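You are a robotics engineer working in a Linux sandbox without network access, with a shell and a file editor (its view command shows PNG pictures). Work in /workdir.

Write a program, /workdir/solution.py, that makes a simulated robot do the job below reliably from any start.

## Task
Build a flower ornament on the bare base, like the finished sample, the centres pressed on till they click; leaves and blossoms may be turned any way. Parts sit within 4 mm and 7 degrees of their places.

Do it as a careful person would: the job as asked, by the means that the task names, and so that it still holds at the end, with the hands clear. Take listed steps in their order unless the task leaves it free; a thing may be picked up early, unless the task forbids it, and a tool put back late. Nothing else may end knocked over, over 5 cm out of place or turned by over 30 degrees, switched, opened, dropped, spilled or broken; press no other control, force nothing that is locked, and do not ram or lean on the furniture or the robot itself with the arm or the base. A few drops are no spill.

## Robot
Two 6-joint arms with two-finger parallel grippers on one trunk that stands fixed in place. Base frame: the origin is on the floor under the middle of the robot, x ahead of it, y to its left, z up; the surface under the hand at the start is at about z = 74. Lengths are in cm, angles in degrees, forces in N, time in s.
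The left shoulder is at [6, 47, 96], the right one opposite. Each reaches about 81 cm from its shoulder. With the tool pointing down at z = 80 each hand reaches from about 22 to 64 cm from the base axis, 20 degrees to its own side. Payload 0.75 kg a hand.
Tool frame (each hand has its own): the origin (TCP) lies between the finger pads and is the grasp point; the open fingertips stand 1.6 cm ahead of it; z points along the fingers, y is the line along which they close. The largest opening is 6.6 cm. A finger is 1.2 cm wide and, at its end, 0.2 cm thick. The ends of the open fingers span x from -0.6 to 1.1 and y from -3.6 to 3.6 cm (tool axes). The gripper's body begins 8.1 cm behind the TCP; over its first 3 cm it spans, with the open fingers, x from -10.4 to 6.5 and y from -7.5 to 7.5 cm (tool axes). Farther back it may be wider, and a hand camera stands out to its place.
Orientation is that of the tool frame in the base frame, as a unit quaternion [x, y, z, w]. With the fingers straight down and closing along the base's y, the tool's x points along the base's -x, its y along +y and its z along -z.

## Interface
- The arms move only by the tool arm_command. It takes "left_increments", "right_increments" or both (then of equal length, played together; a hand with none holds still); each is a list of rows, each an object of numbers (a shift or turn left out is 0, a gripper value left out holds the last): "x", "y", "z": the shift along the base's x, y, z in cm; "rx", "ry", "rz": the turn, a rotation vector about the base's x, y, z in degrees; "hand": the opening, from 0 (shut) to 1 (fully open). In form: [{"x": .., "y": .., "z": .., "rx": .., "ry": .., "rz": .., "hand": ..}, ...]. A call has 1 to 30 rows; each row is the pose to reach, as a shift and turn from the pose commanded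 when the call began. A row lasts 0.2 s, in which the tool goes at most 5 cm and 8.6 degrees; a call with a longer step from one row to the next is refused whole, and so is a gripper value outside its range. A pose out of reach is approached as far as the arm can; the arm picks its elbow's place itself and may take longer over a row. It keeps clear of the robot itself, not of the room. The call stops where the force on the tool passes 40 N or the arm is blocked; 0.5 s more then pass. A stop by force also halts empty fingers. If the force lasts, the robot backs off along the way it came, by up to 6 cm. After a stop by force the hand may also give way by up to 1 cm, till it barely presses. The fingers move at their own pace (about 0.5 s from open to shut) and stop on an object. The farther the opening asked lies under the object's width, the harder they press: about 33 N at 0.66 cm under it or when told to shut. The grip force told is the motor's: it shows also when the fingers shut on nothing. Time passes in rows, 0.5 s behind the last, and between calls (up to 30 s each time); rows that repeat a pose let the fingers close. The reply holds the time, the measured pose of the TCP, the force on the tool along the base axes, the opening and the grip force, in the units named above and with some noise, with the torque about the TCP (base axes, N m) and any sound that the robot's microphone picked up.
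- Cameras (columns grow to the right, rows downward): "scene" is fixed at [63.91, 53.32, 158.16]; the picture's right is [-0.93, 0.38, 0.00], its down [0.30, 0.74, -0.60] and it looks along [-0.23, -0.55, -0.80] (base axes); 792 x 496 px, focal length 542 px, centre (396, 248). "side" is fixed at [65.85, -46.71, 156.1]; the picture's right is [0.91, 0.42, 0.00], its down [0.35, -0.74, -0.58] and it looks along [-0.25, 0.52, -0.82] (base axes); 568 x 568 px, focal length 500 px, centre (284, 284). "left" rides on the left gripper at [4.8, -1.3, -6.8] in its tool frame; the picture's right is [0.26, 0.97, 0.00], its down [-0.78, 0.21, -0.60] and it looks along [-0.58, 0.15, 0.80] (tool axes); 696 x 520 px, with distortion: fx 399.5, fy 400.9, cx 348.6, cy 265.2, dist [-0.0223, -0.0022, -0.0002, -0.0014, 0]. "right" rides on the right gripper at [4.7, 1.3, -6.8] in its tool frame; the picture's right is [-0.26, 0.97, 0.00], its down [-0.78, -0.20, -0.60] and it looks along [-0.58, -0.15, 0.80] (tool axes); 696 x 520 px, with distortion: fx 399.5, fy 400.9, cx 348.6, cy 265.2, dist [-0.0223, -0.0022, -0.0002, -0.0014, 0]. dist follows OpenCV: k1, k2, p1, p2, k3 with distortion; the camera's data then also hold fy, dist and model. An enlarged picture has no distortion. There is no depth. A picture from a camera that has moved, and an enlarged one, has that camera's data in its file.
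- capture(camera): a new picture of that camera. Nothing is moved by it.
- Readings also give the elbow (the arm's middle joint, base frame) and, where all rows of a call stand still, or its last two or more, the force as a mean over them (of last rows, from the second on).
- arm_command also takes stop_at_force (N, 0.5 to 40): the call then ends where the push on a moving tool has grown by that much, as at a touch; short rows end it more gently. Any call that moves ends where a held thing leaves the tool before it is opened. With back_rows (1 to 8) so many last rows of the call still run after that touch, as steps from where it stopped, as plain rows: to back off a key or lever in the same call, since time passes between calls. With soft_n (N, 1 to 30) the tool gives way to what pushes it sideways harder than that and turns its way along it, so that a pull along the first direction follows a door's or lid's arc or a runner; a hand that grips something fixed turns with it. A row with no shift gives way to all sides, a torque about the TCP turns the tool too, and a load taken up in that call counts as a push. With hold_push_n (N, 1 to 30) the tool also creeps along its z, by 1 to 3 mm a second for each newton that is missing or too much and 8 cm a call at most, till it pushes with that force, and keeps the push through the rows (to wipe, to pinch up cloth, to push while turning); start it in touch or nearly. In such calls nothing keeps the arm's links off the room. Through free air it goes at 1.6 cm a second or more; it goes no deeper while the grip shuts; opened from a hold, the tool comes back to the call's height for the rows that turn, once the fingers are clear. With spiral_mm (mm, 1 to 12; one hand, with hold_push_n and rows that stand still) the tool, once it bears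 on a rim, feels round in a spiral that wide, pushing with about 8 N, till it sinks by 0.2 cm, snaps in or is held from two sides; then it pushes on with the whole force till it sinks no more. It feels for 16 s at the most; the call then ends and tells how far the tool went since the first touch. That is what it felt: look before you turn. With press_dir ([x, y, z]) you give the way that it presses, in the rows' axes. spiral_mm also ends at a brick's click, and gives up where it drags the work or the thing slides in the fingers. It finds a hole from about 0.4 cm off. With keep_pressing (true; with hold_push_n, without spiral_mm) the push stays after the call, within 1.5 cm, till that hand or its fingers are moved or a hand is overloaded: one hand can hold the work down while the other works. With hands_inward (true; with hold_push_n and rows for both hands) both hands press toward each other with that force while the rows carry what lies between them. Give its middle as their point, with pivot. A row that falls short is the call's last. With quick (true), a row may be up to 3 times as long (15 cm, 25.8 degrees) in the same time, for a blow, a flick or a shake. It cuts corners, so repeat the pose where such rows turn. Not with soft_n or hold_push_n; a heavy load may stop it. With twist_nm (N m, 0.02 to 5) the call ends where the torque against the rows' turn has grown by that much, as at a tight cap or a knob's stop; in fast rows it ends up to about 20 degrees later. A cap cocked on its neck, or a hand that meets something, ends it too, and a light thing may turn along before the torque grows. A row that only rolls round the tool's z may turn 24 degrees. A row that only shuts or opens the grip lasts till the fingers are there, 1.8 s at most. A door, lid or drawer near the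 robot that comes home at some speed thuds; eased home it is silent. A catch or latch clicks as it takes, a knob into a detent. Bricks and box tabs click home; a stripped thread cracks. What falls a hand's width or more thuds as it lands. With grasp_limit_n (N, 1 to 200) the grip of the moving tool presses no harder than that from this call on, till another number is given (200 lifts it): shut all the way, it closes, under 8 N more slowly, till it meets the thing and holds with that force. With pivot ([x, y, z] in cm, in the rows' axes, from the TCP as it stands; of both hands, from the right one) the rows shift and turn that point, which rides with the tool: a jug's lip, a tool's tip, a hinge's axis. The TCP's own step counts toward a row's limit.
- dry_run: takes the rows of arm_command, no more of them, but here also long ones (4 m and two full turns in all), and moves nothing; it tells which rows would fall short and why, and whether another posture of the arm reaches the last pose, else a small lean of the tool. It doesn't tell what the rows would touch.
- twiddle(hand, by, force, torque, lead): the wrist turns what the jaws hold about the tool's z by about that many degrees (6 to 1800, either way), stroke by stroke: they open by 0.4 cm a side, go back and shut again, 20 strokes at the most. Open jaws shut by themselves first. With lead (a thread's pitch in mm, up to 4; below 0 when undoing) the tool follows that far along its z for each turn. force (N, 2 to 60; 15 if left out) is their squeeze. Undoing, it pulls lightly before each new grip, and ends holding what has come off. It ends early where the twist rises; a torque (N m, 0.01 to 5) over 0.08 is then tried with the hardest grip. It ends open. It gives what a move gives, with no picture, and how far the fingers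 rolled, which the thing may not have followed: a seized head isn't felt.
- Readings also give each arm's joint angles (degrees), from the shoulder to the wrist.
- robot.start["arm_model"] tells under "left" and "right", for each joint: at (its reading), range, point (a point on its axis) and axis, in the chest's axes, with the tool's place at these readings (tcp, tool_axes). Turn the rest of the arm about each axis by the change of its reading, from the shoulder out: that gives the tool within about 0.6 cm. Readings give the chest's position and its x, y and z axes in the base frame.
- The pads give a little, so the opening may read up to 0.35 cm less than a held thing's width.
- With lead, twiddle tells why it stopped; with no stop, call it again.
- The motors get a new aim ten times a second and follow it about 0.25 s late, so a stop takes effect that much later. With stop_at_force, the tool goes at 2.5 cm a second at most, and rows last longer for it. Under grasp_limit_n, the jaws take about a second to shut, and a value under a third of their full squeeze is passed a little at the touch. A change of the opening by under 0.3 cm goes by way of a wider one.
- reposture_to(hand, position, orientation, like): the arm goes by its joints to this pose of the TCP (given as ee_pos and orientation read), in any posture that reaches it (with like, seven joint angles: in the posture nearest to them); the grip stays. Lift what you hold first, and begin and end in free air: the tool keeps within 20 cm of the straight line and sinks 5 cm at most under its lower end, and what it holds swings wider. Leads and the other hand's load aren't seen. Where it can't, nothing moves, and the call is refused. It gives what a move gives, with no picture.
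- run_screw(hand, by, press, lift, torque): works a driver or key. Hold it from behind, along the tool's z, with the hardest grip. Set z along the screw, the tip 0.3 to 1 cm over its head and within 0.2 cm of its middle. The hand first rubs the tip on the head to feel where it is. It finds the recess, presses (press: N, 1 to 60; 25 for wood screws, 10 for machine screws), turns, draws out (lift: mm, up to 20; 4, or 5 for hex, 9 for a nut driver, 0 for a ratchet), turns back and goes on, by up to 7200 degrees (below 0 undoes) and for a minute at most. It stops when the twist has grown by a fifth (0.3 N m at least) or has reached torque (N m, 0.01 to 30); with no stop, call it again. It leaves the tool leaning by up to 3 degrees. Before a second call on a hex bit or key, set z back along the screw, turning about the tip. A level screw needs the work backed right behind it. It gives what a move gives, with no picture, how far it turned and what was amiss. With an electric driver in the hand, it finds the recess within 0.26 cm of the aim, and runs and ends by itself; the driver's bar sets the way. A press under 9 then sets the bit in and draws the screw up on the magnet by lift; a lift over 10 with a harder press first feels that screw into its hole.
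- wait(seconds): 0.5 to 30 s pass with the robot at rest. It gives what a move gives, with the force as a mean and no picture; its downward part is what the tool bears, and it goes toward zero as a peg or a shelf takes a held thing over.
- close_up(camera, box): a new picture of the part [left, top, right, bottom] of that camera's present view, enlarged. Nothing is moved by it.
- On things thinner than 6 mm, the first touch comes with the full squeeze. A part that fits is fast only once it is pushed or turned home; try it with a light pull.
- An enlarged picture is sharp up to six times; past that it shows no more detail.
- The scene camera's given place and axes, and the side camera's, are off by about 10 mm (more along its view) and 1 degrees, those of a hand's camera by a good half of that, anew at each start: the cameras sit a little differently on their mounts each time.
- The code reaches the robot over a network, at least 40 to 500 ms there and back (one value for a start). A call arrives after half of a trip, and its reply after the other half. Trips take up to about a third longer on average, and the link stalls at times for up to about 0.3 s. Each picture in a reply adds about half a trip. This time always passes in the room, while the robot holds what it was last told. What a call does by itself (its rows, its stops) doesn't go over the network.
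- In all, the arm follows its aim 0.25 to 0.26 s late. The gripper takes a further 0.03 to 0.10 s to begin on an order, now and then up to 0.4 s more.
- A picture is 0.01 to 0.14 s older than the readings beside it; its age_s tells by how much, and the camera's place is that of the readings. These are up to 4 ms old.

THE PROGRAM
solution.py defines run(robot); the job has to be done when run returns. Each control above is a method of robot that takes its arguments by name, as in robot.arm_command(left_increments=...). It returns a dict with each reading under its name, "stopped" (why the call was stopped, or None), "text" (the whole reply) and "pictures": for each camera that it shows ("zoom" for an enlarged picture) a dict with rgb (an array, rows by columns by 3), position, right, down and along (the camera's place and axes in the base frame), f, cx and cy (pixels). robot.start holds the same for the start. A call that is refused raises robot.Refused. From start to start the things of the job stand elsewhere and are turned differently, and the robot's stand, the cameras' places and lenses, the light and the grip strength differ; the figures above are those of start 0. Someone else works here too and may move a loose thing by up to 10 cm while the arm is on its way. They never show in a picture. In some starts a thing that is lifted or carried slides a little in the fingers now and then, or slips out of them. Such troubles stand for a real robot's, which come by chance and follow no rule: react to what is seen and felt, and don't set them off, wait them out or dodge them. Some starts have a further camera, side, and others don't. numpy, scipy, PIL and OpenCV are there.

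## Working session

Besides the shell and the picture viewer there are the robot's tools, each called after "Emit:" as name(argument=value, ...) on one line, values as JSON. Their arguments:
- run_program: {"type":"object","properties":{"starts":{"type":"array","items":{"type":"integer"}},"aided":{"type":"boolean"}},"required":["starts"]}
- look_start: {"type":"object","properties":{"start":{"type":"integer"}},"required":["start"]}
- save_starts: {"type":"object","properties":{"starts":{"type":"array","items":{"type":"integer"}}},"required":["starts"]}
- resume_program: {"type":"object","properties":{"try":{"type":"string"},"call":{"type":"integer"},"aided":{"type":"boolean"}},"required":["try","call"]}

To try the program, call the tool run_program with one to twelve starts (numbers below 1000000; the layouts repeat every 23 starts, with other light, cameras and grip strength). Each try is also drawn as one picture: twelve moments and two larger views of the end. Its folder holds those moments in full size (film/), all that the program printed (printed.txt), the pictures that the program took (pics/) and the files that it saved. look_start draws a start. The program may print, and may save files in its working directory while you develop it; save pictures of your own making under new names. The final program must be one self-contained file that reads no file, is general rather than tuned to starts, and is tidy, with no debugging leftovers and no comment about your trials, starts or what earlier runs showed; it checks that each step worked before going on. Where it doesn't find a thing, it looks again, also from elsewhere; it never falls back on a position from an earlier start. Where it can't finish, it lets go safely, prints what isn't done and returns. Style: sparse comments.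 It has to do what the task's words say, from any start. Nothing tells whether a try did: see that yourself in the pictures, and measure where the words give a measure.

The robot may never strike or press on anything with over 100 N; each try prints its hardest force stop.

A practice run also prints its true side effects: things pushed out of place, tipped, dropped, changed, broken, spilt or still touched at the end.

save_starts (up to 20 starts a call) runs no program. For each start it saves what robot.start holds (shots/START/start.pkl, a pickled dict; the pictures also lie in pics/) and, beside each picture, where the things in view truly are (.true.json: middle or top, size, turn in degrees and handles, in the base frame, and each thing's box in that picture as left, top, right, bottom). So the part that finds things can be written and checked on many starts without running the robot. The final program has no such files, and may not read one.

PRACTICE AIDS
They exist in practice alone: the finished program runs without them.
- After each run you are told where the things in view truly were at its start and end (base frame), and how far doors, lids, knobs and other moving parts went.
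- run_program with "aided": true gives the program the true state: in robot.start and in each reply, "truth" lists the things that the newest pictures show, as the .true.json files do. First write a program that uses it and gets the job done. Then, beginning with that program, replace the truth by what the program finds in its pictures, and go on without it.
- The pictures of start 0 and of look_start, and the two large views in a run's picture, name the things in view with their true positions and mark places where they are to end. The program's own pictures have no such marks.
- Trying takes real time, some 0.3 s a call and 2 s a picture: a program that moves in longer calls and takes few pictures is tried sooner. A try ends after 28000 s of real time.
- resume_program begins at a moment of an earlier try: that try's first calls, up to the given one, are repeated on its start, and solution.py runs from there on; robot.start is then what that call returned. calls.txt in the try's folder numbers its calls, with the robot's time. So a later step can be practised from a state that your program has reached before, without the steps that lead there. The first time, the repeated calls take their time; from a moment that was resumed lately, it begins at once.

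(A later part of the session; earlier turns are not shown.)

```bash
cd /workdir && cat src/70_handling.py
```

```text
# ---------------------------------------------------------------- taking a part

def forget(bench, part, why, fell=True):
    """Strikes out a part that is not where it was taken to be, and gives the failure to raise."""
    bench.last_seen = part.middle * [1, 1, 0] + TABLE * UP
    bench.parts.remove(part)
    if fell or part.length:
        bench.falls.append((part.sort, bench.last_seen))
    for arm in bench.arms:
        arm.held = None if arm.held is part else arm.held
    return Failed(f"{part} {why}")


def locate(bench, arm, part, radius, earlier=()):
    """Fits a part that is not held to a new picture of the hand camera."""
    view, before = bench.look(arm), part.middle
    if radius:
        scan(view, part, radius, all_turns(part))
    matches = fit([(view, part)], (0.5, 0.3, 0.2, 0.12, 0.08, 0.05), earlier)
    (share, length), strain = agreement(view, part), np.linalg.norm(difference(arm.anchor.prior, arm.anchor.T)[:3])
    log("  locate", part.kind, part.T[:3, 3], heading(part.T[:3, 0]), share, length, likelihood(view, part), "lean", angle_between(part.T[:3, 2], UP), "anchor", difference(arm.anchor.prior, arm.anchor.T)[:3])  #D
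    show("locate", view, [part])  #D
    if radius and part.kind == "centre":
        share = likelihood(view, part)
    if share < (0.55 if radius else 0.35) or length < 2 * part.shape.radius ** 0.5 or strain > 0.95:
        arm.anchor = None
        bench.misses.append((part.sort, before))
        raise forget(bench, part, "is not where it was taken to be", fell=False)
    view.cache.clear()
    return matches


def unsettle(part, play):
    """Lets the next fit move a held part in the fingers by about so many cm."""
    part.assume(part.local, doubt(play, (15 * play, 15 * play, 40 * play), apply(inverse(part.local), PAD)))


def check_hold(bench, arm):
    """Measures how the held part sits in the fingers, seeking it farther and farther from where it sat."""
    part, before = arm.held, arm.held.local
    if not arm.holding:
        raise forget(bench, part, "is not in the fingers")
    view, found = bench.look(arm), []
    for play, radius in ((0.1, 0), (0.25, 0.75), (0.6, 1.8)):
        part.local = before
        unsettle(part, play)
        if radius:
            scan(view, part, radius, np.arange(-60, 61, 10) * (1 if part.kind == "leaf" else 0.4) if PERIOD[part.kind] else (0,))
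        fit([(view, part)], (1.5 * play, play, 0.15, 0.08, 0.05))
        found.append((agreement(view, part)[0] - 0.15 * play, part.local))
        if found[-1][0] > 0.85:
            break
    share, part.local = max(found, key=lambda pair: pair[0])
    log("  hold", arm.opening, difference(before, part.local) * [1, 1, 1, 57, 57, 57], np.array([f[0] for f in found]))  #D
    show("hold", view, [part])  #D
    if share < 0.4:
        part.local = before
        raise Failed(f"{part} does not sit in the fingers as it should")


def seize(arm, part, inside):
    """Lowers the open fingers round a part and shuts them; inside is the tool's pose in the part's frame."""
    goal, opening = inverse(arm.bias) @ part.T @ inside, arm.opening
    arm.settle(shifted(goal, 1.6 * UP), PAD, 0.3, 1.0, tries=2)
    arm.slide(goal, step=0.4)
    leaning = inside[2, 2] > -0.8 and not part.length
    arm.settle(goal, PAD, 0.15 if leaning else 0.25, 0.11 if leaning else 0.15, tries=2 + 3 * leaning)
    log("  at part", apply(goal, PAD) - apply(arm.T, PAD))  #D
    if part.kind == "leaf":  # its pointed shape shoots out of a hard grip that is askew
        arm.grip(0, 4)
        if not (2.1 < arm.opening < 2.6 or arm.opening > 5.5):
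            log("  askew", arm.opening)  #D
            arm.grip(opening)
            arm.slide(shifted(arm.T, 3 * UP))
            raise Failed(f"{part} did not come to rest between the fingers")
    arm.grip(0, 18 if part.kind == "leaf" else 200)
    local = inverse(arm.bias @ arm.T) @ part.T
    arm.held, arm.width, part.parent, part.fallen = part, arm.opening, arm.frame, False
    part.local = shifted(local, [0, inverse(inside)[1, 3] - local[1, 3], 0])
    arm.bodies()


def approach(bench, arm, part, inside, opening):
    """Brings the fingers over a part, and finds it exactly; till it is struck out, this counts as a setback."""
    planned, room = part.T @ inside, bench.room(arm, opening, [part], alone=True)
    lookout = lookout_over(room, planned)
    bench.setbacks.append((part.sort, arm, planned))
    if lookout is None:
        raise Failed(f"there is no free way to {part}")
    bench.make_way(arm, [lookout, arm.kin.solve(planned)])
    bench.travel(arm, lookout, opening)
    part.unsure(0.8)
    matches = locate(bench, arm, part, 2.5)
    change, joints = difference(planned, part.T @ inside), arm.kin.solve(part.T @ inside)
    if np.linalg.norm(change * [1, 1, 1, 4, 4, 4]) > 1.8 or joints is None or room.clearance(joints, working=True) < -0.3:
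        bench.setbacks.pop()
        raise Failed(f"{part} lies otherwise than planned")
    arm.slide(shifted(inverse(arm.bias) @ part.T @ inside, 2.2 * UP), rest=2)
    locate(bench, arm, part, 0, matches)


def take(bench, arm, part, hold, tilt):
    inside, width = grasp(part, hold, tilt)
    approach(bench, arm, part, inside, opening_for(width))
    room = bench.room(arm, opening_for(width), [part], alone=True)
    lower = [grasp(part, hold, tilt, high)[0] for high in (0, 0.5) if tilt > 33]
    seize(arm, part, next((T for T in lower if merit(room, part.T @ T) > -4), inside))
    arm.slide(shifted(arm.T, (4.6 if part.length else 2.5) * UP), step=0.6)
    check_hold(bench, arm)
    bench.setbacks.pop()


def drag(bench, part, way):
    """Sets a corner of the shut fingertips in the part's hole and draws it along the table."""
    arm, inside, tip = way.arm, hook(part, way.along, way.tilt), FINGER_ENDS[0]
    approach(bench, arm, part, inside, opening_for(0))
    arm.grip(0)
    goal = shifted(inverse(arm.bias) @ part.T @ inside, -0.15 * UP)
    arm.settle(shifted(goal, 1.1 * UP), tip, 0.15, 0.3)
    arm.slide(goal, step=0.3)
    log("  hooked", apply(goal, tip) - apply(arm.T, tip), arm.force)  #D
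    arm.slide(shifted(goal, way.shift), step=0.4)
    log("  dragged", apply(goal, tip) + way.shift - apply(arm.T, tip), arm.force)  #D
    arm.slide(shifted(arm.T, 3 * UP), step=0.6)
    part.local = intended = shifted(part.local, way.shift)
    part.unsure(0.8)
    locate(bench, arm, part, 4)
    if flat(part.T[:3, 3] - intended[:3, 3]) < flat(way.shift) / 2:
        bench.setbacks.pop()


# ---------------------------------------------------------------- lining a part up with its seat

def loosen(bodies):
    """Lets the next fit find anew how these parts lean on the base or on each other."""
    for body in bodies:
        if isinstance(body, Part):
            body.assume(body.local, doubt(0.04, (1.5, 1.5, 3)))


class Sighting:
    """Views of a held part and of its seat, fitted together."""

    def __init__(self, bench, arm, seat):
        self.bench, self.arm, self.seat, self.part = bench, arm, seat, arm.held
        self.matches, self.lines, self.eyes, self.stands = [], [], [], []
        self.fixed = {name: Body(camera.T, doubt(0.3, 0.05)) for name, camera in bench.fixed.items()}
        self.targets = own_bodies(bench, seat) + [bench.base] * (seat.on is bench.base)
        unsettle(self.part, 0.1)
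        loosen(self.targets)

    @property
    def mouth(self):
        return apply(self.seat.T, self.seat.travel * UP)

    def frame(self):
        own = apply(self.part.T, self.part.shape.cloud)
        return np.vstack([own, self.mouth + corners(np.array([-3.5, -3.5, -5.5]), np.array([3.5, 3.5, 1]))])

    def promise(self, camera, blockers):
        """From 0 to 1, how much a camera at this pose would show of the part and the seat where they meet."""
        view = View(dict(rgb=np.zeros((300, 400, 0)), f=260, cx=200, cy=150), Body(camera), np.ones(3), blockers)
        view.camera.local = camera @ pose(R=swing(UP, apply(inverse(camera), self.mouth)))
        view.f = 12 * np.linalg.norm(camera[:3, 3] - self.mouth)
        lengths = []
        for bodies, around in (([self.part], self.part.T[:3, 3]), (self.targets, self.mouth)):
            points = np.vstack([outline(view, body, 3.0)[0] for body in bodies])
            lengths.append(0.25 * np.sum(np.linalg.norm(points - around, axis=1) < 3.4))
        return min(1.0, min(lengths) / 5)

    def look(self, eye):
        """Adds a view to the fit, if it shows both the part and the seat as they should be."""
        view = self.bench.look(eye, None if eye is self.arm else self.frame())
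        view.camera = self.fixed.get(eye, view.camera)
        held = Twin(self.part)
        movable = {b.origin: b.local for body in [held, view.camera] + self.targets for b in body.chain()}
        slack = (0.8, 0.5, 0.32, 0.2, 0.12, 0.08, 0.05)[eye in self.eyes:]
        matches = fit([(view, body) for body in [held] + self.targets], slack, self.matches)
        shares, lengths = np.transpose([agreement(view, body) for body in self.targets])
        part_seen, seat_seen = agreement(view, held)[0] > 0.45, shares @ lengths > max(2.5, 0.55 * lengths.sum())
        lower_end = np.prod(agreement(view, held, held.T[:3, 3]))
        show("sight", view, [held] + self.targets)  #D
        rep = (np.array(agreement(view, held)), lower_end, shares, lengths)  #D
        view.cache.clear()
        if part_seen and seat_seen:
            self.matches += matches
        else:
            for body, local in movable.items():
                body.local = local
        if part_seen and seat_seen and lower_end > 1.5:
            self.lines.append(unit(self.mouth - view.camera.T[:3, 3]))
            self.eyes += [eye] * (eye not in self.eyes)
        log("  sight", getattr(eye, "hand", eye), *rep, part_seen and seat_seen, "off", self.offset(), "hand", difference(self.part.prior, self.part.local) * [1, 1, 1, 57, 57, 57], "lean", np.degrees(self.seat.T[:2, 2]))  #D
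        return part_seen and seat_seen

    @staticmethod
    def vagueness(lines):
        """How ill these lines of sight fix a level offset: 1 for two at right angles, more for worse."""
        lines = [line for i, line in enumerate(lines) if all(angle_between(line, other) > 8 for other in lines[:i])]
        grip = sum((np.eye(3) - np.outer(line, line) for line in lines), 0.01 * np.eye(3))
        return np.linalg.eigvalsh(np.linalg.inv(grip)[:2, :2])[-1]

    def watcher_posture(self):
        """Where the other hand's camera adds most to what has been seen."""
        bench, mouth, found = self.bench, self.mouth, []
        watcher = bench.other(self.arm)
        lowered = self.arm.kin.solve(shifted(self.arm.T, self.seat.T[:3, 3] - self.part.T[:3, 3]), self.arm.joints)
        room = bench.room(watcher, other_also_at=[q for q in [lowered] if q is not None])
        postures = [watcher.joints]
        for side, rise, far in itertools.product(range(-60, 61, 15), (14, 26, 38, 50), (22, 30, 40)):
            azimuth = radial(watcher, mouth) + side
            place = mouth + far * (np.sin(np.radians(rise)) * UP - np.cos(np.radians(rise)) * toward(azimuth))
            R = tool_axes(azimuth - 0.3 * side, 66 - rise)
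            postures.append(watcher.kin.solve(pose(place - R @ watcher.mount[:3, 3], R)))
        for joints in postures:
            comfort = ease(watcher.kin, joints, 0)
            if comfort > NEVER:
                camera = watcher.kin.forward(joints) @ watcher.mount
                seen, far = in_sight(camera, np.array([mouth, self.part.T[:3, 3]]))
                line = unit(mouth - camera[:3, 3])
                new = all(angle_between(line, mouth - stand) > 10 for stand in self.stands)
                if new and seen.all() and camera[2, 3] > TABLE + 12 and room.clearance(joints) > 2.5:
                    gain = np.log(self.vagueness(self.lines + [line])) if self.lines else 0.0
                    found.append((0.5 * comfort - gain - far[0] / 60 - 0.4 * np.abs(joints - watcher.joints).max(), joints, camera))
        blockers = [b for b in bench.blockers() if b.parent is not watcher.frame and b.shape is not LINK]
        found = sorted(found, key=lambda way: -way[0])[:25]
        found = [(value + 2.5 * self.promise(camera, blockers), joints) for value, joints, camera in found]
        for _, joints in sorted(found, key=lambda way: -way[0])[:4]:
            if room.plain_route(watcher.joints, joints) is not None:
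                return joints

    def gather(self):
        """Looks till the part's offset from its seat is known in both level directions."""
        bench, watcher = self.bench, self.bench.other(self.arm)
        self.look(self.arm)
        for name, camera in self.fixed.items():
            if self.promise(camera.T, bench.blockers()) > 0.7:
                self.look(name)
        for _ in range(3):
            joints = self.watcher_posture() if self.vagueness(self.lines) > 2.5 else None
            if joints is None:
                break
            if np.abs(joints - watcher.joints).max() > 0.01:
                bench.travel(watcher, joints)
            self.stands.append((watcher.T @ watcher.mount)[:3, 3])
            self.look(watcher)
        if not self.lines:
            raise Failed(f"{self.part} could not be seen against its seat")

    def again(self):
        """Looks once more from the same places, for the part may have shifted in the fingers; tells whether it was seen."""
        self.matches = [m for m in self.matches if m["body"].origin is not self.part]
        unsettle(self.part, 0.12)
        return any([self.look(eye) for eye in self.eyes])

    def offset(self):
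        """Where the part is now, in the seat's frame."""
        self.arm.bodies()
        return apply(inverse(self.seat.T), self.part.T[:3, 3])


# ---------------------------------------------------------------- putting a part on

class Insertion(Sighting):
    """Brings a held part down on its seat at a given turn, learning how far from its aim the arm lands."""

    def __init__(self, bench, arm, seat, yaw):
        super().__init__(bench, arm, seat)
        self.yaw, self.trim, self.gain = yaw, np.zeros(3), 0.85

    def goal(self, height):
        """The tool's pose, by the readings, that holds the part in line with its seat and so far over it."""
        return inverse(self.arm.bias) @ self.seat.T @ pose(height * UP, yawed(self.yaw)) @ inverse(self.part.local)

    def dip(self, top, bottom, rise=True, aside=np.zeros(3)):
        """Gives the height over the seat that the part comes down to."""
        goal, end = shifted(self.goal(bottom), aside), self.part.local[:3, 3]
        self.arm.descend(shifted(goal, self.trim), top - bottom, rise)
        if not self.arm.holding:
            raise Failed(f"{self.part} has slipped out")
        if bottom > self.seat.rim:
            miss = apply(goal, end) - apply(self.arm.T, end)
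            if miss[2] < -1.1:
                raise Failed(f"something holds {self.part} up")
            self.trim, self.gain = np.clip(self.trim + self.gain * miss, -0.7, 0.7), 0.55
        log("  dip", bottom - self.seat.rim, self.offset() - self.seat.rim * UP, "trim", self.trim, self.arm.force)  #D
        return self.offset()[2]

    def enter(self):
        """Dips the part, more and more to the sides, till it goes in over the rim; it hovers to be looked at before each dip."""
        rim = self.seat.rim
        self.dip(self.seat.travel + 1.55, self.seat.travel + 0.65)
        for attempt in range(7):
            if not self.again():
                return False
            self.dip(rim + 1.25 if attempt else self.seat.travel + 1.25, rim + 0.5)
            if self.dip(rim + 0.8, rim - 0.5, aside=0.025 * attempt * (attempt > 1) * toward(137 * attempt)) < rim - 0.28:
                return True
            self.dip(rim + 1.4, rim + 0.6)
        return False

    def lower(self):
        """Slides the part down in short goes, so that it is not forced where it sticks; gives the height that is left."""
        height = self.offset()[2]
        for _ in range(6):
            before, height = height, self.dip(height, max(-0.25, height - 1.2), rise=False)
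            if height < 0.15 or height > before - 0.1:
                break
        return height

    def straighten(self):
        """Brings the stem under the held part upright."""
        stem = self.seat.host
        if stem is not self.bench.base:
            stem.local = stem.seat.local @ pose(R=yawed(heading(stem.local[:3, 0])))
            way = (self.seat.T[:3, 3] - apply(self.seat.T, self.offset())) * [1, 1, 0]
            self.arm.settle(shifted(self.arm.T, way), self.part.local[:3, 3], 0.25, 0.4, tries=2)
            log("  straighten", way)  #D

    def run(self):
        """Tells whether the part is on its seat or, having slipped out over it, may be."""
        self.arm.heard = ""
        try:
            self.gather()
            if not self.enter() or self.lower() > self.seat.rim - 0.4:
                return False
            if self.seat.kind == "centre":
                self.arm.press((7, 11))
            self.straighten()
            return True
        except Failed as error:
            log("FAILED in insertion", error)  #D
            print(f"Trying again: {error}.")
            self.arm.rest()
            return not self.arm.holding


def release(arm, host, local, lift):
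    """Opens the fingers and draws them up; the part stays at this pose on its host."""
    part = arm.held
    arm.grip(opening_for(max(arm.opening, arm.width) + 0.1))
    arm.held, part.parent, part.local, part.score = None, host, local, 1.0
    arm.slide(shifted(arm.T, lift * UP), step=0.6)


def inspect(bench, eyes, part, seat, least):
    """How far over its seat a part sits that has been let go; least is how well it has to show there."""
    bodies, seated, views = list(dict.fromkeys([part] + own_bodies(bench, seat))), part.local, []
    frame = apply(seat.T, corners(np.array([-4, -4, -5]), np.array([4, 4, 2 + (part.length or 0)])))
    for some in (eyes, [name for name in bench.fixed if name not in eyes]):
        part.local = seated
        loosen(bodies)
        part.assume(seated, doubt((0.05, 0.05, 0.3), (2, 2, 6)))
        views += [bench.look(eye, frame) for eye in some]
        for view in views:
            view.camera = view.camera if view.camera.parent else Body(view.camera.T, doubt(0.3, 0.05))
        fit([(view, body) for view in views for body in bodies + [bench.base] * (seat.on is bench.base)], (0.5, 0.3, 0.2, 0.12, 0.08, 0.05))
        (share, length), height = mean_agreement(views, part), difference(seated, part.local)[2]
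        log("  inspect", share, length, height, "lean", np.degrees(part.T[:2, 2]), np.degrees(seat.T[:2, 2]), np.ravel([agreement(view, part) for view in views]))  #D
        if share > 0.6 and length > 3 and height < 0.25:
            break
    for view in views: show("inspect", view, bodies)  #D
    if share < least and length > 3:
        raise forget(bench, part, "did not stay on its seat")
    return height


def push_home(arm, centre):
    """Presses on the top of a centre with shut fingertips."""
    arm.grip(0)
    R = arm.T[:3, :3]
    tip = FINGER_ENDS[np.argmin(FINGER_ENDS @ R[2])]
    goal = pose(apply(inverse(arm.bias) @ centre.T, 2 * centre.shape.middle) - R @ tip, R)
    arm.settle(shifted(goal, 0.7 * UP), tip, 0.12, 0.3)
    log("  push", apply(goal, tip) - apply(arm.T, tip))  #D
    arm.slide(shifted(goal, -0.1 * UP), step=0.3)
    arm.press((5, 9, 14, 20))
    arm.slide(shifted(arm.T, 2 * UP), step=0.6)


def hover(bench, arm, seat):
    """Carries the held part over a seat; gives the turn at which it is to go on."""
    part = arm.held
    room = bench.room(arm, opening_for(arm.opening), [part] + own_bodies(bench, seat), alone=True)
    value, yaw = placement(room, inverse(part.local), seat)
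    if value < NEVER:
        raise Failed(f"{part} can't be put on as it is held")
    seated = seat.T @ pose(R=yawed(yaw)) @ inverse(part.local)
    above = arm.kin.solve(shifted(seated, (seat.travel + 1.6) * UP))
    bench.make_way(arm, [above, arm.kin.solve(seated)])
    bench.travel(arm, above)
    check_hold(bench, arm)
    return yaw


def put(bench, arm, seat):
    """Puts the held part on a seat and lets go; tells whether it is fast there."""
    part = arm.held
    for _ in range(4):
        yaw = hover(bench, arm, seat)
        if seat.on is None:
            arm.descend(seat.T @ pose(-0.2 * UP, yawed(yaw)) @ inverse(part.local), 1.8, rise=False)
            arm.bodies()
            release(arm, None, on_table(part.T), 2.5)
            return False
        insertion = Insertion(bench, arm, seat, yaw)
        if insertion.run():
            slipped, inside, eyes = not arm.holding, inverse(part.local), list(dict.fromkeys([arm] + insertion.eyes[-1:]))
            release(arm, seat.host, seat.local @ pose(R=yawed(yaw)), seat.travel + 2)
            height = inspect(bench, eyes, part, seat, 0.5 if slipped else 0.3)
            for _ in range(3):
                if seat.kind == "centre" and not arm.clicked:
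                    push_home(arm, part)
                    height = inspect(bench, eyes, part, seat, 0.3)
            if seat.kind == "centre" or height < 0.35:
                part.local = shifted(part.local, -height * UP)
                return seat.kind != "centre" or arm.clicked
            seize(arm, part, inside)
        arm.slide(insertion.goal(seat.travel + 1.6), step=0.6)
    raise Failed(f"{part} did not go on")


def put_down(bench, arm):
    """Lays the held part on a free spot of the table, as flat as the hand allows, and leaves it to be found anew."""
    part, options = arm.held, []
    room = bench.room(arm, opening_for(arm.opening), [part], alone=True)
    for spot, side, tilt in itertools.product(free_spots(bench, part), (0, -40, 40), range(-40, 56, 4)):
        T = resting(part.shape, spot, tool_axes(radial(arm, spot) + side, tilt) @ part.local[:3, :3])
        tool = T @ inverse(part.local)
        value = min(merit(room, shifted(tool, up * UP)) for up in (0.2, 2.5))
        if value > NEVER:
            options.append((value - 8 * apply(T, part.shape.middle)[2], tool))
    if not options:
        raise Failed(f"there is no place to put {part} down")
    tool = max(options, key=lambda option: option[0])[1]
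    bench.travel(arm, arm.kin.solve(shifted(tool, 2.5 * UP)))
    arm.descend(tool, 2.5, rise=False)
    arm.bodies()
    release(arm, None, part.T, 3)
    forget(bench, part, "was put down")
```

```bash
cd /workdir && cat src/00_head.py src/10_shapes.py src/30_arm.py
```

```text
"""Builds the clay flower ornament: hearts on the pegs, then stem, leaf, blossom and centre for each flower.

Every part is located by fitting its outline to the pictures. One hand carries it, and both
hand cameras line it up with its place before it is lowered.
"""
import collections
import copy
import functools
import itertools
import math

import cv2
import numpy as np
from scipy.spatial import ConvexHull
from scipy.spatial.transform import Rotation

cv2.setNumThreads(1)

HANDS = ("left", "right")
UP = np.array([0.0, 0.0, 1.0])
TABLE = 74.0


class Failed(Exception):
    """A step did not work out; the caller may look again and retry."""


# ---------------------------------------------------------------- geometry

def unit(v):
    return np.asarray(v, float) / (np.linalg.norm(v) + 1e-12)


def turn(rotvec):
    angle = math.hypot(*rotvec) + 1e-30
    x, y, z = (float(v) / angle for v in rotvec)
    c, s = math.cos(angle), math.sin(angle)
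    k = 1 - c
    return np.array([[c + x * x * k, x * y * k - z * s, x * z * k + y * s],
                     [x * y * k + z * s, c + y * y * k, y * z * k - x * s],
                     [x * z * k - y * s, y * z * k + x * s, c + z * z * k]])


def rotvec(R):
    cosine, axis = (R[0, 0] + R[1, 1] + R[2, 2] - 1) / 2, np.array([R[2, 1] - R[1, 2], R[0, 2] - R[2, 0], R[1, 0] - R[0, 1]]) / 2
    if cosine < -0.9:
        return Rotation.from_matrix(R).as_rotvec()
    sine = math.hypot(*axis) + 1e-30
    return axis * (math.atan2(sine, cosine) / sine)


def yawed(degrees):
    return turn([0, 0, np.radians(degrees)])


def pose(p=(0, 0, 0), R=np.eye(3)):
    T = np.zeros((4, 4))
    T[:3, :3], T[:3, 3], T[3, 3] = R, p, 1
    return T


def inverse(T):
    return pose(-T[:3, :3].T @ T[:3, 3], T[:3, :3].T)


def apply(T, points):
    return np.asarray(points, float) @ T[:3, :3].T + T[:3, 3]


def shifted(T, d):
    return pose(T[:3, 3] + d, T[:3, :3])


def heading(v):
    return np.degrees(np.arctan2(v[1], v[0]))


def toward(degrees):
    return np.array([np.cos(np.radians(degrees)), np.sin(np.radians(degrees)), 0.0])


def wrap(degrees, period=360.0):
    return (degrees + period / 2) % period - period / 2


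def angle_between(a, b):
    return np.degrees(np.arccos(np.clip(unit(a) @ unit(b), -1, 1)))


def swing(a, b):
    """The shortest rotation that takes direction a to direction b."""
    return turn(unit(np.cross(a, b)) * np.radians(angle_between(a, b)))


def flat(v):
    return float(np.hypot(v[0], v[1]))


def tool_axes(azimuth, tilt):
    """Fingers closing level, leaning by tilt from straight down toward the azimuth."""
    z = toward(azimuth) * np.sin(np.radians(tilt)) - UP * np.cos(np.radians(tilt))
    y = toward(azimuth + 90)
    return np.column_stack([np.cross(y, z), y, z])


# ---------------------------------------------------------------- the kit, in cm

class Shape:
    """Convex pieces and hole rims. rough: how far the thing strays from them; grain: step of a search;
    balls and block: stand-ins for keeping clear of it; halo: how much more than itself it is taken to hide."""

    def __init__(self, pieces, holes=(), balls=(), block=None, rough=0.02, grain=0.12, halo=0.1, exact_from=-np.inf):
        self.pieces, self.holes, self.block = [np.asarray(p, float) for p in pieces], list(holes), block
        self.balls = np.array(balls, float).reshape(-1, 4) if block is None else top_edge(*block)
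        self.rough, self.grain, self.halo, self.exact_from = rough, grain, halo, exact_from
        self.cloud = np.vstack([p[::1 + len(p) // 40] for p in self.pieces])
        self.middle = (self.cloud.min(0) + self.cloud.max(0)) / 2
        self.radius = np.linalg.norm(self.cloud - self.middle, axis=1).max()
        self.faces = [np.unique(ConvexHull(p).equations.round(4), axis=0) for p in self.pieces]


def ring(radius, z, x=0.0, y=0.0, n=32):
    a = np.arange(n) * 2 * np.pi / n
    return np.column_stack([x + radius * np.cos(a), y + radius * np.sin(a), np.full(n, z)])


def lathe(*profile):
    return np.vstack([ring(r, z) for r, z in profile])


def square(side, z):
    return np.array([(x * side / 2, y * side / 2, z) for x in (-1, 1) for y in (-1, 1)])


def arc(x, y, a, b, first, last, n):
    t = np.radians(np.linspace(first, last, n))
    return np.column_stack([x + a * np.cos(t), y + b * np.sin(t)])


def slab(length, width, height):
    a = np.linspace(-0.5, 0.5, 15)
    rim = [(u * length, v * width) for u in a for v in (-0.5, 0.5)] + [(v * length, u * width) for u in a for v in (-0.5, 0.5)]
    return np.array([(x, y, z) for x, y in rim for z in (0, height)])


def top_edge(length, width, height):
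    ends = square(1, height) * [length, width, 1]
    sides = [np.linspace(ends[i], ends[j], int(flat(ends[i] - ends[j]) / 1.2) + 2) for i, j in ((0, 1), (1, 3), (3, 2), (2, 0))]
    return np.pad(np.vstack(sides), ((0, 0), (0, 1)))


def pillow(border, *levels):
    """A flat convex piece: its border, counter-clockwise, is drawn in by some way at each height."""
    border = np.asarray(border, float)
    along = np.roll(border, -1, 0) - np.roll(border, 1, 0)
    outward = np.column_stack([along[:, 1], -along[:, 0]]) / np.linalg.norm(along, axis=1)[:, None]
    return np.vstack([np.column_stack([border - inset * outward, np.full(len(border), z)]) for inset, z in levels])


def blossom_shape():
    petal = pillow(np.vstack([arc(1.849, 0, 1.02, 1.128, -108, 108, 17), [(0.8, 0.75), (0, 0), (0.8, -0.75)]]),
                   (0.06, 0), (0, 0.15), (0, 0.84), (0.06, 0.96), (0.25, 1.06))
    rim = np.vstack([ring(2.3, 0.55, n=15), ring(1.2, 0.55, n=6)])
    return Shape([petal @ yawed(72 * k).T for k in range(5)], [ring(0.329, 1.0, n=20)],
                 [(*p, 0.58) for p in rim], rough=0.025)


def leaf_shape():
    quarter = [(2.843, 0.02), (2.7, 0.166), (2.2, 0.448), (1.5, 0.7), (0.9, 0.914), (0.45, 1.085), (0, 1.152)]
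    half = quarter + [(-x, y) for x, y in quarter[-2::-1]]
    return Shape([pillow(half + [(-x, -y) for x, y in half], (0.06, 0), (0, 0.11), (0, 0.8), (0.155, 0.88))],
                 [ring(0.641, 0.942, n=24)], [(x, y, 0.5, 0.55) for x, y in ((0, 0.6), (0, -0.6), (1.2, 0), (-1.2, 0), (2.3, 0), (-2.3, 0))])


def heart_shape():
    lobe = pillow(np.vstack([arc(1.103, 0.638, 1.061, 1.021, -35, 170, 19), [(-0.3, 0), (0, -1.688), (1.331, -0.609)]]),
                  (0.05, 0), (0, 0.11), (0, 0.99), (0.05, 1.1), (0.25, 1.15))
    tip = pillow([(0.03, -1.88), (0.45, -1.28), (-0.45, -1.28), (-0.03, -1.88)], (0.05, 0.02), (0, 0.11), (0, 0.99), (0.1, 1.09))
    return Shape([lobe, lobe * [-1, 1, 1], tip], [square(0.866, 1.145)],
                 [(s * x, y, 0.6, 0.6) for x, y in ((1.55, 0.6), (0.9, 1.05), (0.9, -0.3), (0.1, -1.25)) for s in (1, -1)])


def stem_shape(length):
    collar, shoulder = length - COLLAR, length - SHOULDER
    return Shape([lathe((0.5, 0), (0.584, 0.09), (0.584, collar - 0.3)),
                  lathe((0.584, collar - 0.59), (0.883, collar - 0.3), (0.883, collar)),
                  lathe((0.584, collar), (0.584, shoulder - 0.085), (0.5, shoulder)),
                  lathe((0.286, shoulder), (0.286, length - 0.095), (0.19, length))],
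                 balls=[(0, 0, z, 0.6) for z in np.linspace(0.6, length - 0.6, int(length))] + [(0, 0, collar - 0.2, 0.9)],
                 rough=0.012, grain=0.08)


@functools.lru_cache(64)
def gripper(opening):
    """Both fingers in the tool frame; only their last 3.5 cm are exact."""
    tip = np.array([(0.92, 0.01, 1.66), (-0.08, 0.01, 1.66), (0.92, 0.15, 1.66), (-0.08, 0.15, 1.66),
                    (1.82, 0.45, -3), (-1.79, 0.47, -3), (1.82, 2.22, -3), (-1.79, 1.6, -3)])
    root = np.array([(x, y, z) for x, z in ((1.7, -2.3), (2.9, -3.8), (3.1, -5.5), (-1.6, -2.5), (-2.7, -5.5))
                     for y in (0.45 - 0.09 * (z + 3), 2.2 - 0.3 * (z + 3))])
    return Shape([piece * [1, side, 1] + [0, side * opening / 2, 0] for piece in (tip, root) for side in (1, -1)],
                 rough=0.012, grain=0.06, exact_from=-1.8)


def hand_boxes(opening, side):
    """The hand as boxes in the tool frame, fingertips first: low corner, high corner, and how much each is padded."""
    y, eye, boxes = opening / 2, 1.35 * side, []
    for x0, x1, y0, y1, z0, z1, pad in ((-0.3, 1.0, 0, 0.45, 0.9, 1.6, 0), (-0.65, 1.15, 0.05, 0.8, 0, 0.9, 0), (-1.05, 1.35, 0.15, 1.2, -1, 0, 0.05),
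                                        (-1.5, 1.6, 0.25, 1.6, -2.2, -1, 0.1), (-1.9, 1.9, 0.35, 2.0, -3.4, -2.2, 0.1),
                                        (-2.4, 2.25, 0.45, 2.3, -4.5, -3.4, 0.1), (-2.6, 2.6, 0.45, 2.4, -7.3, -4.5, 0.1)):
        boxes += [(x0, y + y0, z0, x1, y + y1, z1, pad), (x0, -y - y1, z0, x1, -y - y0, z1, pad)]
    boxes += [(-2.2, -7.5, -10, 2, 7.5, -7.4, 0.4), (-10.4, -2.4, -13, -3, 2.4, -9.3, 0.6), (-2.8, -3, -23, 2.8, 3, -11, 0.7),
              (-3, -4.5, -12.5, 3.3, 4.5, -9, 0.4), (2, eye - 0.5, -8.4, 4.5, eye + 0.5, -7.7, 0.3), (5.4, eye - 0.4, -7.6, 5.4, eye + 0.4, -7.6, 1.35)]
    boxes = np.array(boxes, float)
    return boxes[:, :3], boxes[:, 3:6], boxes[:, 6]


def corners(low, high):
    return np.where((np.arange(8)[:, None] >> np.arange(3)) % 2, high[..., None, :], low[..., None, :])


# hue from, hue to, saturation where it begins to count and where it counts fully
COLOURS = {"clay": (8, 27, 0.28, 0.42), "green": (72, 140, 0.16, 0.28), "pink": (322, 356, 0.12, 0.24),
           "blue": (195, 222, 0.18, 0.32), "purple": (262, 305, 0.12, 0.24), "red": (345, 368, 0.35, 0.52),
           "orange": (20, 38, 0.50, 0.64), "yellow": (36, 60, 0.40, 0.58), "wood": (28, 52, 0.18, 0.32)}

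BASE_TOP, FOOT, PEG_TOP = 3.0, 0.9, 4.2
COLLAR, SHOULDER, BLOSSOM_HEIGHT = 4.86, 1.89, 1.04
# as on the sample: the hole in the base, the stem's length and the blossom's colour; the peg and its heart
FLOWERS = [((3.5, 2.3), 9.6, "white"), ((-10.5, 2.3), 11.6, "pink"), ((10.5, 2.7), 13.6, "purple"), ((-3.5, 2.7), 15.6, "blue")]
HEARTS = [((-7.0, -2.27), "red"), ((7.0, -2.27), "orange")]

BASE = Shape([slab(28, 10.6, BASE_TOP)], [ring(0.64, BASE_TOP, *hole) for hole, _, _ in FLOWERS],
             block=(28, 10.6, BASE_TOP), rough=0.015, grain=0.3, halo=-0.02)
PEG = Shape([np.vstack([square(0.8, 0), square(0.8, 1.11), square(0.62, PEG_TOP - BASE_TOP)])], balls=[(0, 0, 0.7, 0.6)],
            rough=0.012, grain=0.08, exact_from=0.1)
RACK = Shape([slab(21.6, 4.3, BASE_TOP)], block=(22, 4.7, BASE_TOP), halo=0.15)
SOCKET = Shape([slab(5.4, 5.4, BASE_TOP)], halo=0.15)
STAND = Shape([slab(36, 120, 6)], block=(36, 120, 6.1))
PALM = Shape(corners(*hand_boxes(0, 0)[:2])[14:17], halo=0.3)
LINK = Shape([square(7, -3).tolist() + square(7, 33).tolist()])
LENGTHS = [length for _, length, _ in FLOWERS]
SHAPES = {**{length: stem_shape(length) for length in LENGTHS}, "blossom": blossom_shape(), "leaf": leaf_shape(), "heart": heart_shape(),
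          "centre": Shape([lathe((0.861, 0), (0.941, 0.074), (0.938, 0.851), (0.836, 1.148), (0.45, 1.34), (0.1, 1.4))],
                          balls=[(0, 0, 0.6, 0.95)], grain=0.08)}
# after how many degrees each kind looks the same again; 0 for the round ones
PERIOD = {"blossom": 72, "leaf": 180, "heart": 360, "centre": 0, "stem": 0}


# ---------------------------------------------------------------- arm kinematics

class Kinematics:
    """Joints in radians: waist, shoulder, elbow, forearm roll, wrist pitch, wrist roll."""

    def __init__(self, model, chest):
        real = [i for i, (low, high) in enumerate(model["range"]) if high > low]
        self.real = real
        self.limits = np.radians(model["range"])[real]
        at, point = np.radians(model["at"])[real], np.array(model["point"])[real] + chest
        self.side = float(np.sign(model["axis"][0][2]))
        self.shoulder = point[1]
        upper, fore = point[2] - point[1], point[4] - point[2]
        self.upper, self.fore = np.linalg.norm(upper), np.linalg.norm(fore)
        self.hand = np.linalg.norm(np.array(model["tcp"]) + chest - point[4])
        self.kink = np.arctan2(upper @ toward(np.degrees(self.side * at[0])), upper[2]) - at[1]

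    def frames(self, q):
        """The tool's pose, and a point on each joint's axis with that axis."""
        R = turn([0, 0, self.side * q[0]])
        pitch = R[:, 1]
        elbow = self.shoulder + self.upper * (R @ [np.sin(q[1] + self.kink), 0, np.cos(q[1] + self.kink)])
        R = R @ turn([0, q[1] + q[2] - np.pi / 2, 0])
        wrist, along = elbow + self.fore * R[:, 0], R[:, 0]
        R = R @ turn([self.side * q[3], 0, 0])
        bend = R[:, 1]
        R = R @ turn([0, q[4], 0]) @ turn([self.side * q[5], 0, 0])
        tool = pose(wrist + self.hand * R[:, 0], np.column_stack([-R[:, 2], R[:, 1], R[:, 0]]))
        points = np.array([self.shoulder, self.shoulder, elbow, wrist, wrist, wrist])
        return tool, points, np.array([self.side * UP, pitch, pitch, self.side * along, bend, self.side * R[:, 0]])

    def forward(self, q):
        return self.frames(q)[0]

    def jacobian(self, q):
        tool, points, axes = self.frames(q)
        return np.vstack([np.cross(axes, tool[:3, 3] - points).T, axes.T])

    def solve(self, T, near=None):
        """Joints for a tool pose, elbow up, with the wrist nearest to a posture; None where out of reach."""
        w = T[:3, 3] - self.hand * T[:3, 2] - self.shoulder
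        far = np.linalg.norm(w)
        if not 8 < far < self.upper + self.fore - 0.3:
            return None
        lift = np.arccos((self.upper ** 2 + far ** 2 - self.fore ** 2) / (2 * self.upper * far))
        inner = np.arccos((self.upper ** 2 + self.fore ** 2 - far ** 2) / (2 * self.upper * self.fore))
        waist, shoulder = np.arctan2(w[1], w[0]), np.arctan2(flat(w), w[2]) - lift - self.kink
        elbow = np.pi - inner + self.kink
        M = (turn([0, 0, waist]) @ turn([0, shoulder + elbow - np.pi / 2, 0])).T @ np.column_stack([T[:3, 2], T[:3, 1], -T[:3, 0]])
        q = np.array([self.side * waist, shoulder, elbow, self.side * np.arctan2(M[1, 0], -M[2, 0]),
                      np.arccos(np.clip(M[0, 0], -1, 1)), self.side * np.arctan2(M[0, 1], M[0, 2])])
        flipped = np.r_[q[:3], wrap(q[3] + np.pi, 2 * np.pi), -q[4], wrap(q[5] + np.pi, 2 * np.pi)]
        return min(q, flipped, key=lambda j: abs(j[3] - (0 if near is None else near[3])))

    def load(self, q):
        """Roughly the torque of the arm's own weight on each joint, in N m."""
        tool, points, axes = self.frames(q)
        masses = ((0.8, (points[1] + points[2]) / 2, 1), (0.75, (points[2] + points[3]) / 2, 2),
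                  (0.9, 0.55 * points[3] + 0.45 * tool[:3, 3], 5))
        return sum(-0.098 * kg * (np.cross(at - points, UP) * axes).sum(1) * (np.arange(6) <= last) for kg, at, last in masses)


def camera_pose(picture):
    u, _, v = np.linalg.svd(np.column_stack([picture["right"], picture["down"], picture["along"]]))
    return pose(picture["position"], u @ v)


def moved_by(x):
    return pose(x[:3], turn(x[3:]))


class Arm:
    """One arm: its true pose from the readings, and commands that make up for sag and joint friction."""
    SAG = np.radians([0, 0.16, 0.11, 0.3, 0.4, 0])
    BAND = np.radians([0.2, 0.65, 0.45, 0.2, 0.2, 0.25])
    GIVE = np.radians([0.8, 0.24, 0.24, 1.0, 0.5, 1.0])
    # deviations of the calibration: six joint offsets, flex of four joints, the camera's mount
    UNSURE = np.r_[np.radians([1.5, 1.0, 1.0, 3.0, 3.0, 3.0, 0.05, 0.1, 0.3, 0.3]), 0.5, 0.5, 1.0, np.radians([0.7] * 3)]

    def __init__(self, robot, hand):
        self.robot, self.hand = robot, hand
        self.kin = Kinematics(robot.start["arm_model"][hand], np.array(robot.start["chest position"]))
        self.fix, self.tension = np.zeros(16), np.zeros(6)
        self.note(robot.start)
        self.nominal_mount = inverse(self.read) @ camera_pose(robot.start["pictures"][hand])
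        self.aim, self.trust, self.held, self.width, self.heard = None, 0.0, None, 0.0, ""
        self.anchor = self.frame = None

    def bodies(self):
        """Fingers and palm as they stand. Their frame hangs on an anchor, which takes up the arm's error hereabouts."""
        T = self.T
        if self.anchor is None or np.linalg.norm(difference(self.anchor.prior, T) * [1, 1, 1, 30, 30, 30]) > 14:
            self.anchor, self.frame = Body(T, doubt(0.25, 0.4)), None
        local = inverse(self.anchor.prior) @ T
        if self.frame is None or np.abs(self.frame.prior - local).max() > 0.02:
            self.frame = Body(local, doubt(0.02, 0.08), self.anchor)
        if self.held:
            self.held.parent = self.frame
        _, elbow, wrist = self.kin.frames(self.joints)[1][1:4]
        links = [Body(pose(a, swing(UP, b - a)), shape=LINK) for a, b in ((self.kin.shoulder, elbow), (elbow, wrist))]
        return [Body(np.eye(4), None, self.frame, shape) for shape in (gripper(round(self.opening, 2)), PALM)] + links

    @property
    def bias(self):
        """Takes the tool's pose by the readings to that by the latest pictures."""
        return self.frame.T @ inverse(self.anchor.prior @ self.frame.prior)

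    def note(self, reply):
        self.read = pose(reply[self.hand + "_ee_pos"], Rotation.from_quat(reply[self.hand + "_orientation"]).as_matrix())
        self.q = np.radians(reply[self.hand + "_joint angles"])[self.kin.real]
        self.opening = reply[self.hand + "_opening"]
        self.force = np.array(reply.get(self.hand + "_mean force", reply[self.hand + "_contact_force"]))

    @staticmethod
    def offsets(load, fix):
        return fix[:6] + np.r_[0, fix[6:10], 0] * load

    def true(self, read, q):
        """The true pose of the tool, from the readings of its pose and of the joints."""
        return read @ inverse(self.kin.forward(q)) @ self.kin.forward(q + self.offsets(self.kin.load(q), self.fix))

    @property
    def T(self):
        return self.true(self.read, self.q)

    @property
    def mount(self):
        return self.nominal_mount @ moved_by(self.fix[10:])

    @property
    def joints(self):
        """The true joint angles; the tool's pose is read more finely than the joints themselves."""
        rough = self.q + self.offsets(self.kin.load(self.q), self.fix)
        fine = self.kin.solve(self.T, rough)
        return rough if fine is None or abs(rough[4]) < 0.12 else fine

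    @property
    def holding(self):
        return self.held is not None and self.opening > (0.7 if self.held.length else 1.4)

    @property
    def clicked(self):
        """Whether a snap has been heard, and no pop of it coming undone."""
        return self.heard.rfind("snap") > self.heard.rfind("pop")

    def command_for(self, joints, tension):
        load = self.kin.load(joints)
        return joints - self.offsets(load, self.fix) - self.SAG * load + tension

    def send(self, commands, opening=None, **options):
        """Plays joint commands as rows; the first command is the one that holds now."""
        poses = [self.kin.forward(commands[0])]
        for a, b in zip(commands, commands[1:]):
            for n in range(1, 80):
                more = [self.kin.forward(a + (b - a) * (i + 1) / n) for i in range(n)]
                steps = np.array([difference(A, B) for A, B in zip(poses[-1:] + more, more)])
                if (np.linalg.norm(steps[:, :3], axis=1).max() < 4.0 and np.linalg.norm(steps[:, 3:], axis=1).max() < 0.14
                        and np.abs(b - a).max() < 0.17 * n):
                    break
            poses += more
        self.aim = commands[-1]
        for first in range(0, len(poses) - 1, 30):
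            origin, rows = poses[first], []
            for T in poses[first + 1:first + 31]:
                values = np.r_[T[:3, 3] - origin[:3, 3], np.degrees(rotvec(T[:3, :3] @ origin[:3, :3].T))]
                rows.append(dict(zip(("x", "y", "z", "rx", "ry", "rz"), values.tolist())))
                if opening is not None:
                    rows[-1]["hand"] = float(np.clip(opening / 6.6, 0, 1))
            reply = self.robot.arm_command(**{self.hand + "_increments": rows}, **options)
            self.note(reply)
            self.heard += " ".join(line for line in reply["text"].splitlines() if line.startswith("heard"))
            if "heard" in reply["text"] or reply["stopped"]: log("  !", self.hand, reply["stopped"], reply["text"].splitlines()[-1], self.opening)  #D
            if reply["stopped"]:
                self.aim, self.tension = None, np.zeros(6)
                raise Failed(f"the {self.hand} arm was stopped: {reply['stopped']}")

    def command_now(self):
        """The joint command that holds now: as it was sent, corrected by where the arm came to rest."""
        implied = self.command_for(self.joints, self.tension)
        return implied if self.aim is None else implied + self.trust * (self.aim - implied)

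    def follow(self, path, opening=None, rest=0, gently=False):
        """Moves through true joint postures. gently: each joint first takes up its slack."""
        start = last = self.joints
        commands = [self.command_now()]
        for joints in path:
            step = joints - last
            before, self.tension = self.tension, np.where(np.abs(step) > 3e-4, np.sign(step) * self.BAND, self.tension)
            if gently and len(commands) == 1 and np.any(before * self.tension <= 0):
                commands += [self.command_for(last, self.tension)] * 2
            commands.append(self.command_for(joints, self.tension))
            last = joints
        self.trust = 0.4 if np.abs(last - start).max() < 0.06 else 0.0
        self.send(commands + commands[-1:] * rest, opening)

    def line(self, goal, step=1.0):
        """The joint postures along a straight line from the present pose."""
        T, joints, path = self.T, self.joints, []
        way, spin = goal[:3, 3] - T[:3, 3], rotvec(goal[:3, :3] @ T[:3, :3].T)
        n = int(max(np.linalg.norm(way), 25 * np.linalg.norm(spin)) / step) + 1
        for i in range(1, n + 1):
            joints = self.kin.solve(pose(T[:3, 3] + way * i / n, turn(spin * i / n) @ T[:3, :3]), joints)
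            if joints is None:
                raise Failed("out of reach")
            path.append(joints)
        return path

    def slide(self, goal, step=1.0, rest=1):
        self.follow(self.line(goal, step), rest=rest, gently=True)

    def descend(self, goal, drop, rise):
        """Comes straight down by drop to a pose, each joint always from the same side; rise: goes up there first."""
        high, low = (self.kin.solve(shifted(goal, up * UP), self.joints) for up in (drop, 0))
        if high is None or low is None:
            raise Failed("out of reach")
        now, self.trust = self.command_now(), 1.0
        self.tension = np.where(low - high > -1e-6, self.BAND, -self.BAND)
        down = [self.command_for(joints, self.tension) for joints in np.linspace(high, low, int(drop / 0.35) + 2)]
        self.send([now] + [self.command_for(high, -1.2 * self.tension)] * 3 * rise + down + down[-1:])

    def grip(self, opening, newtons=200):
        self.send([self.command_now()] * 2, opening, grasp_limit_n=newtons)

    def rest(self):
        self.send([self.command_now()] * 2)

    def press(self, forces):
        """Adds these downward forces one after the other till a click is heard, and takes them away again."""
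        now, bend = self.command_now(), self.GIVE * (self.kin.jacobian(self.joints)[:3].T @ -UP) / 100
        self.aim = now
        for newtons in forces:
            if not self.clicked:
                self.send([self.aim, (self.aim + now + bend * newtons) / 2] + [now + bend * newtons] * 2)
                log("  press", newtons, self.T[:3, 3], self.force)  #D
        self.send([self.aim, (self.aim + now) / 2, now - bend, now - bend])

    def settle(self, goal, point, side, height, tries=5):
        """Nudges the arm till a point of the tool is at its goal, and gives what is left of the way."""
        for attempt in range(tries + 1):
            miss = apply(goal, point) - apply(self.T, point)
            turned = np.degrees(np.linalg.norm(difference(goal, self.T)[3:]))
            if attempt == tries or (flat(miss) < side and abs(miss[2]) < height and turned < 1.5):
                return miss
            self.follow(self.line(goal, 0.5), rest=1, gently=flat(miss) > 0.4 or abs(miss[2]) > 0.4)
```

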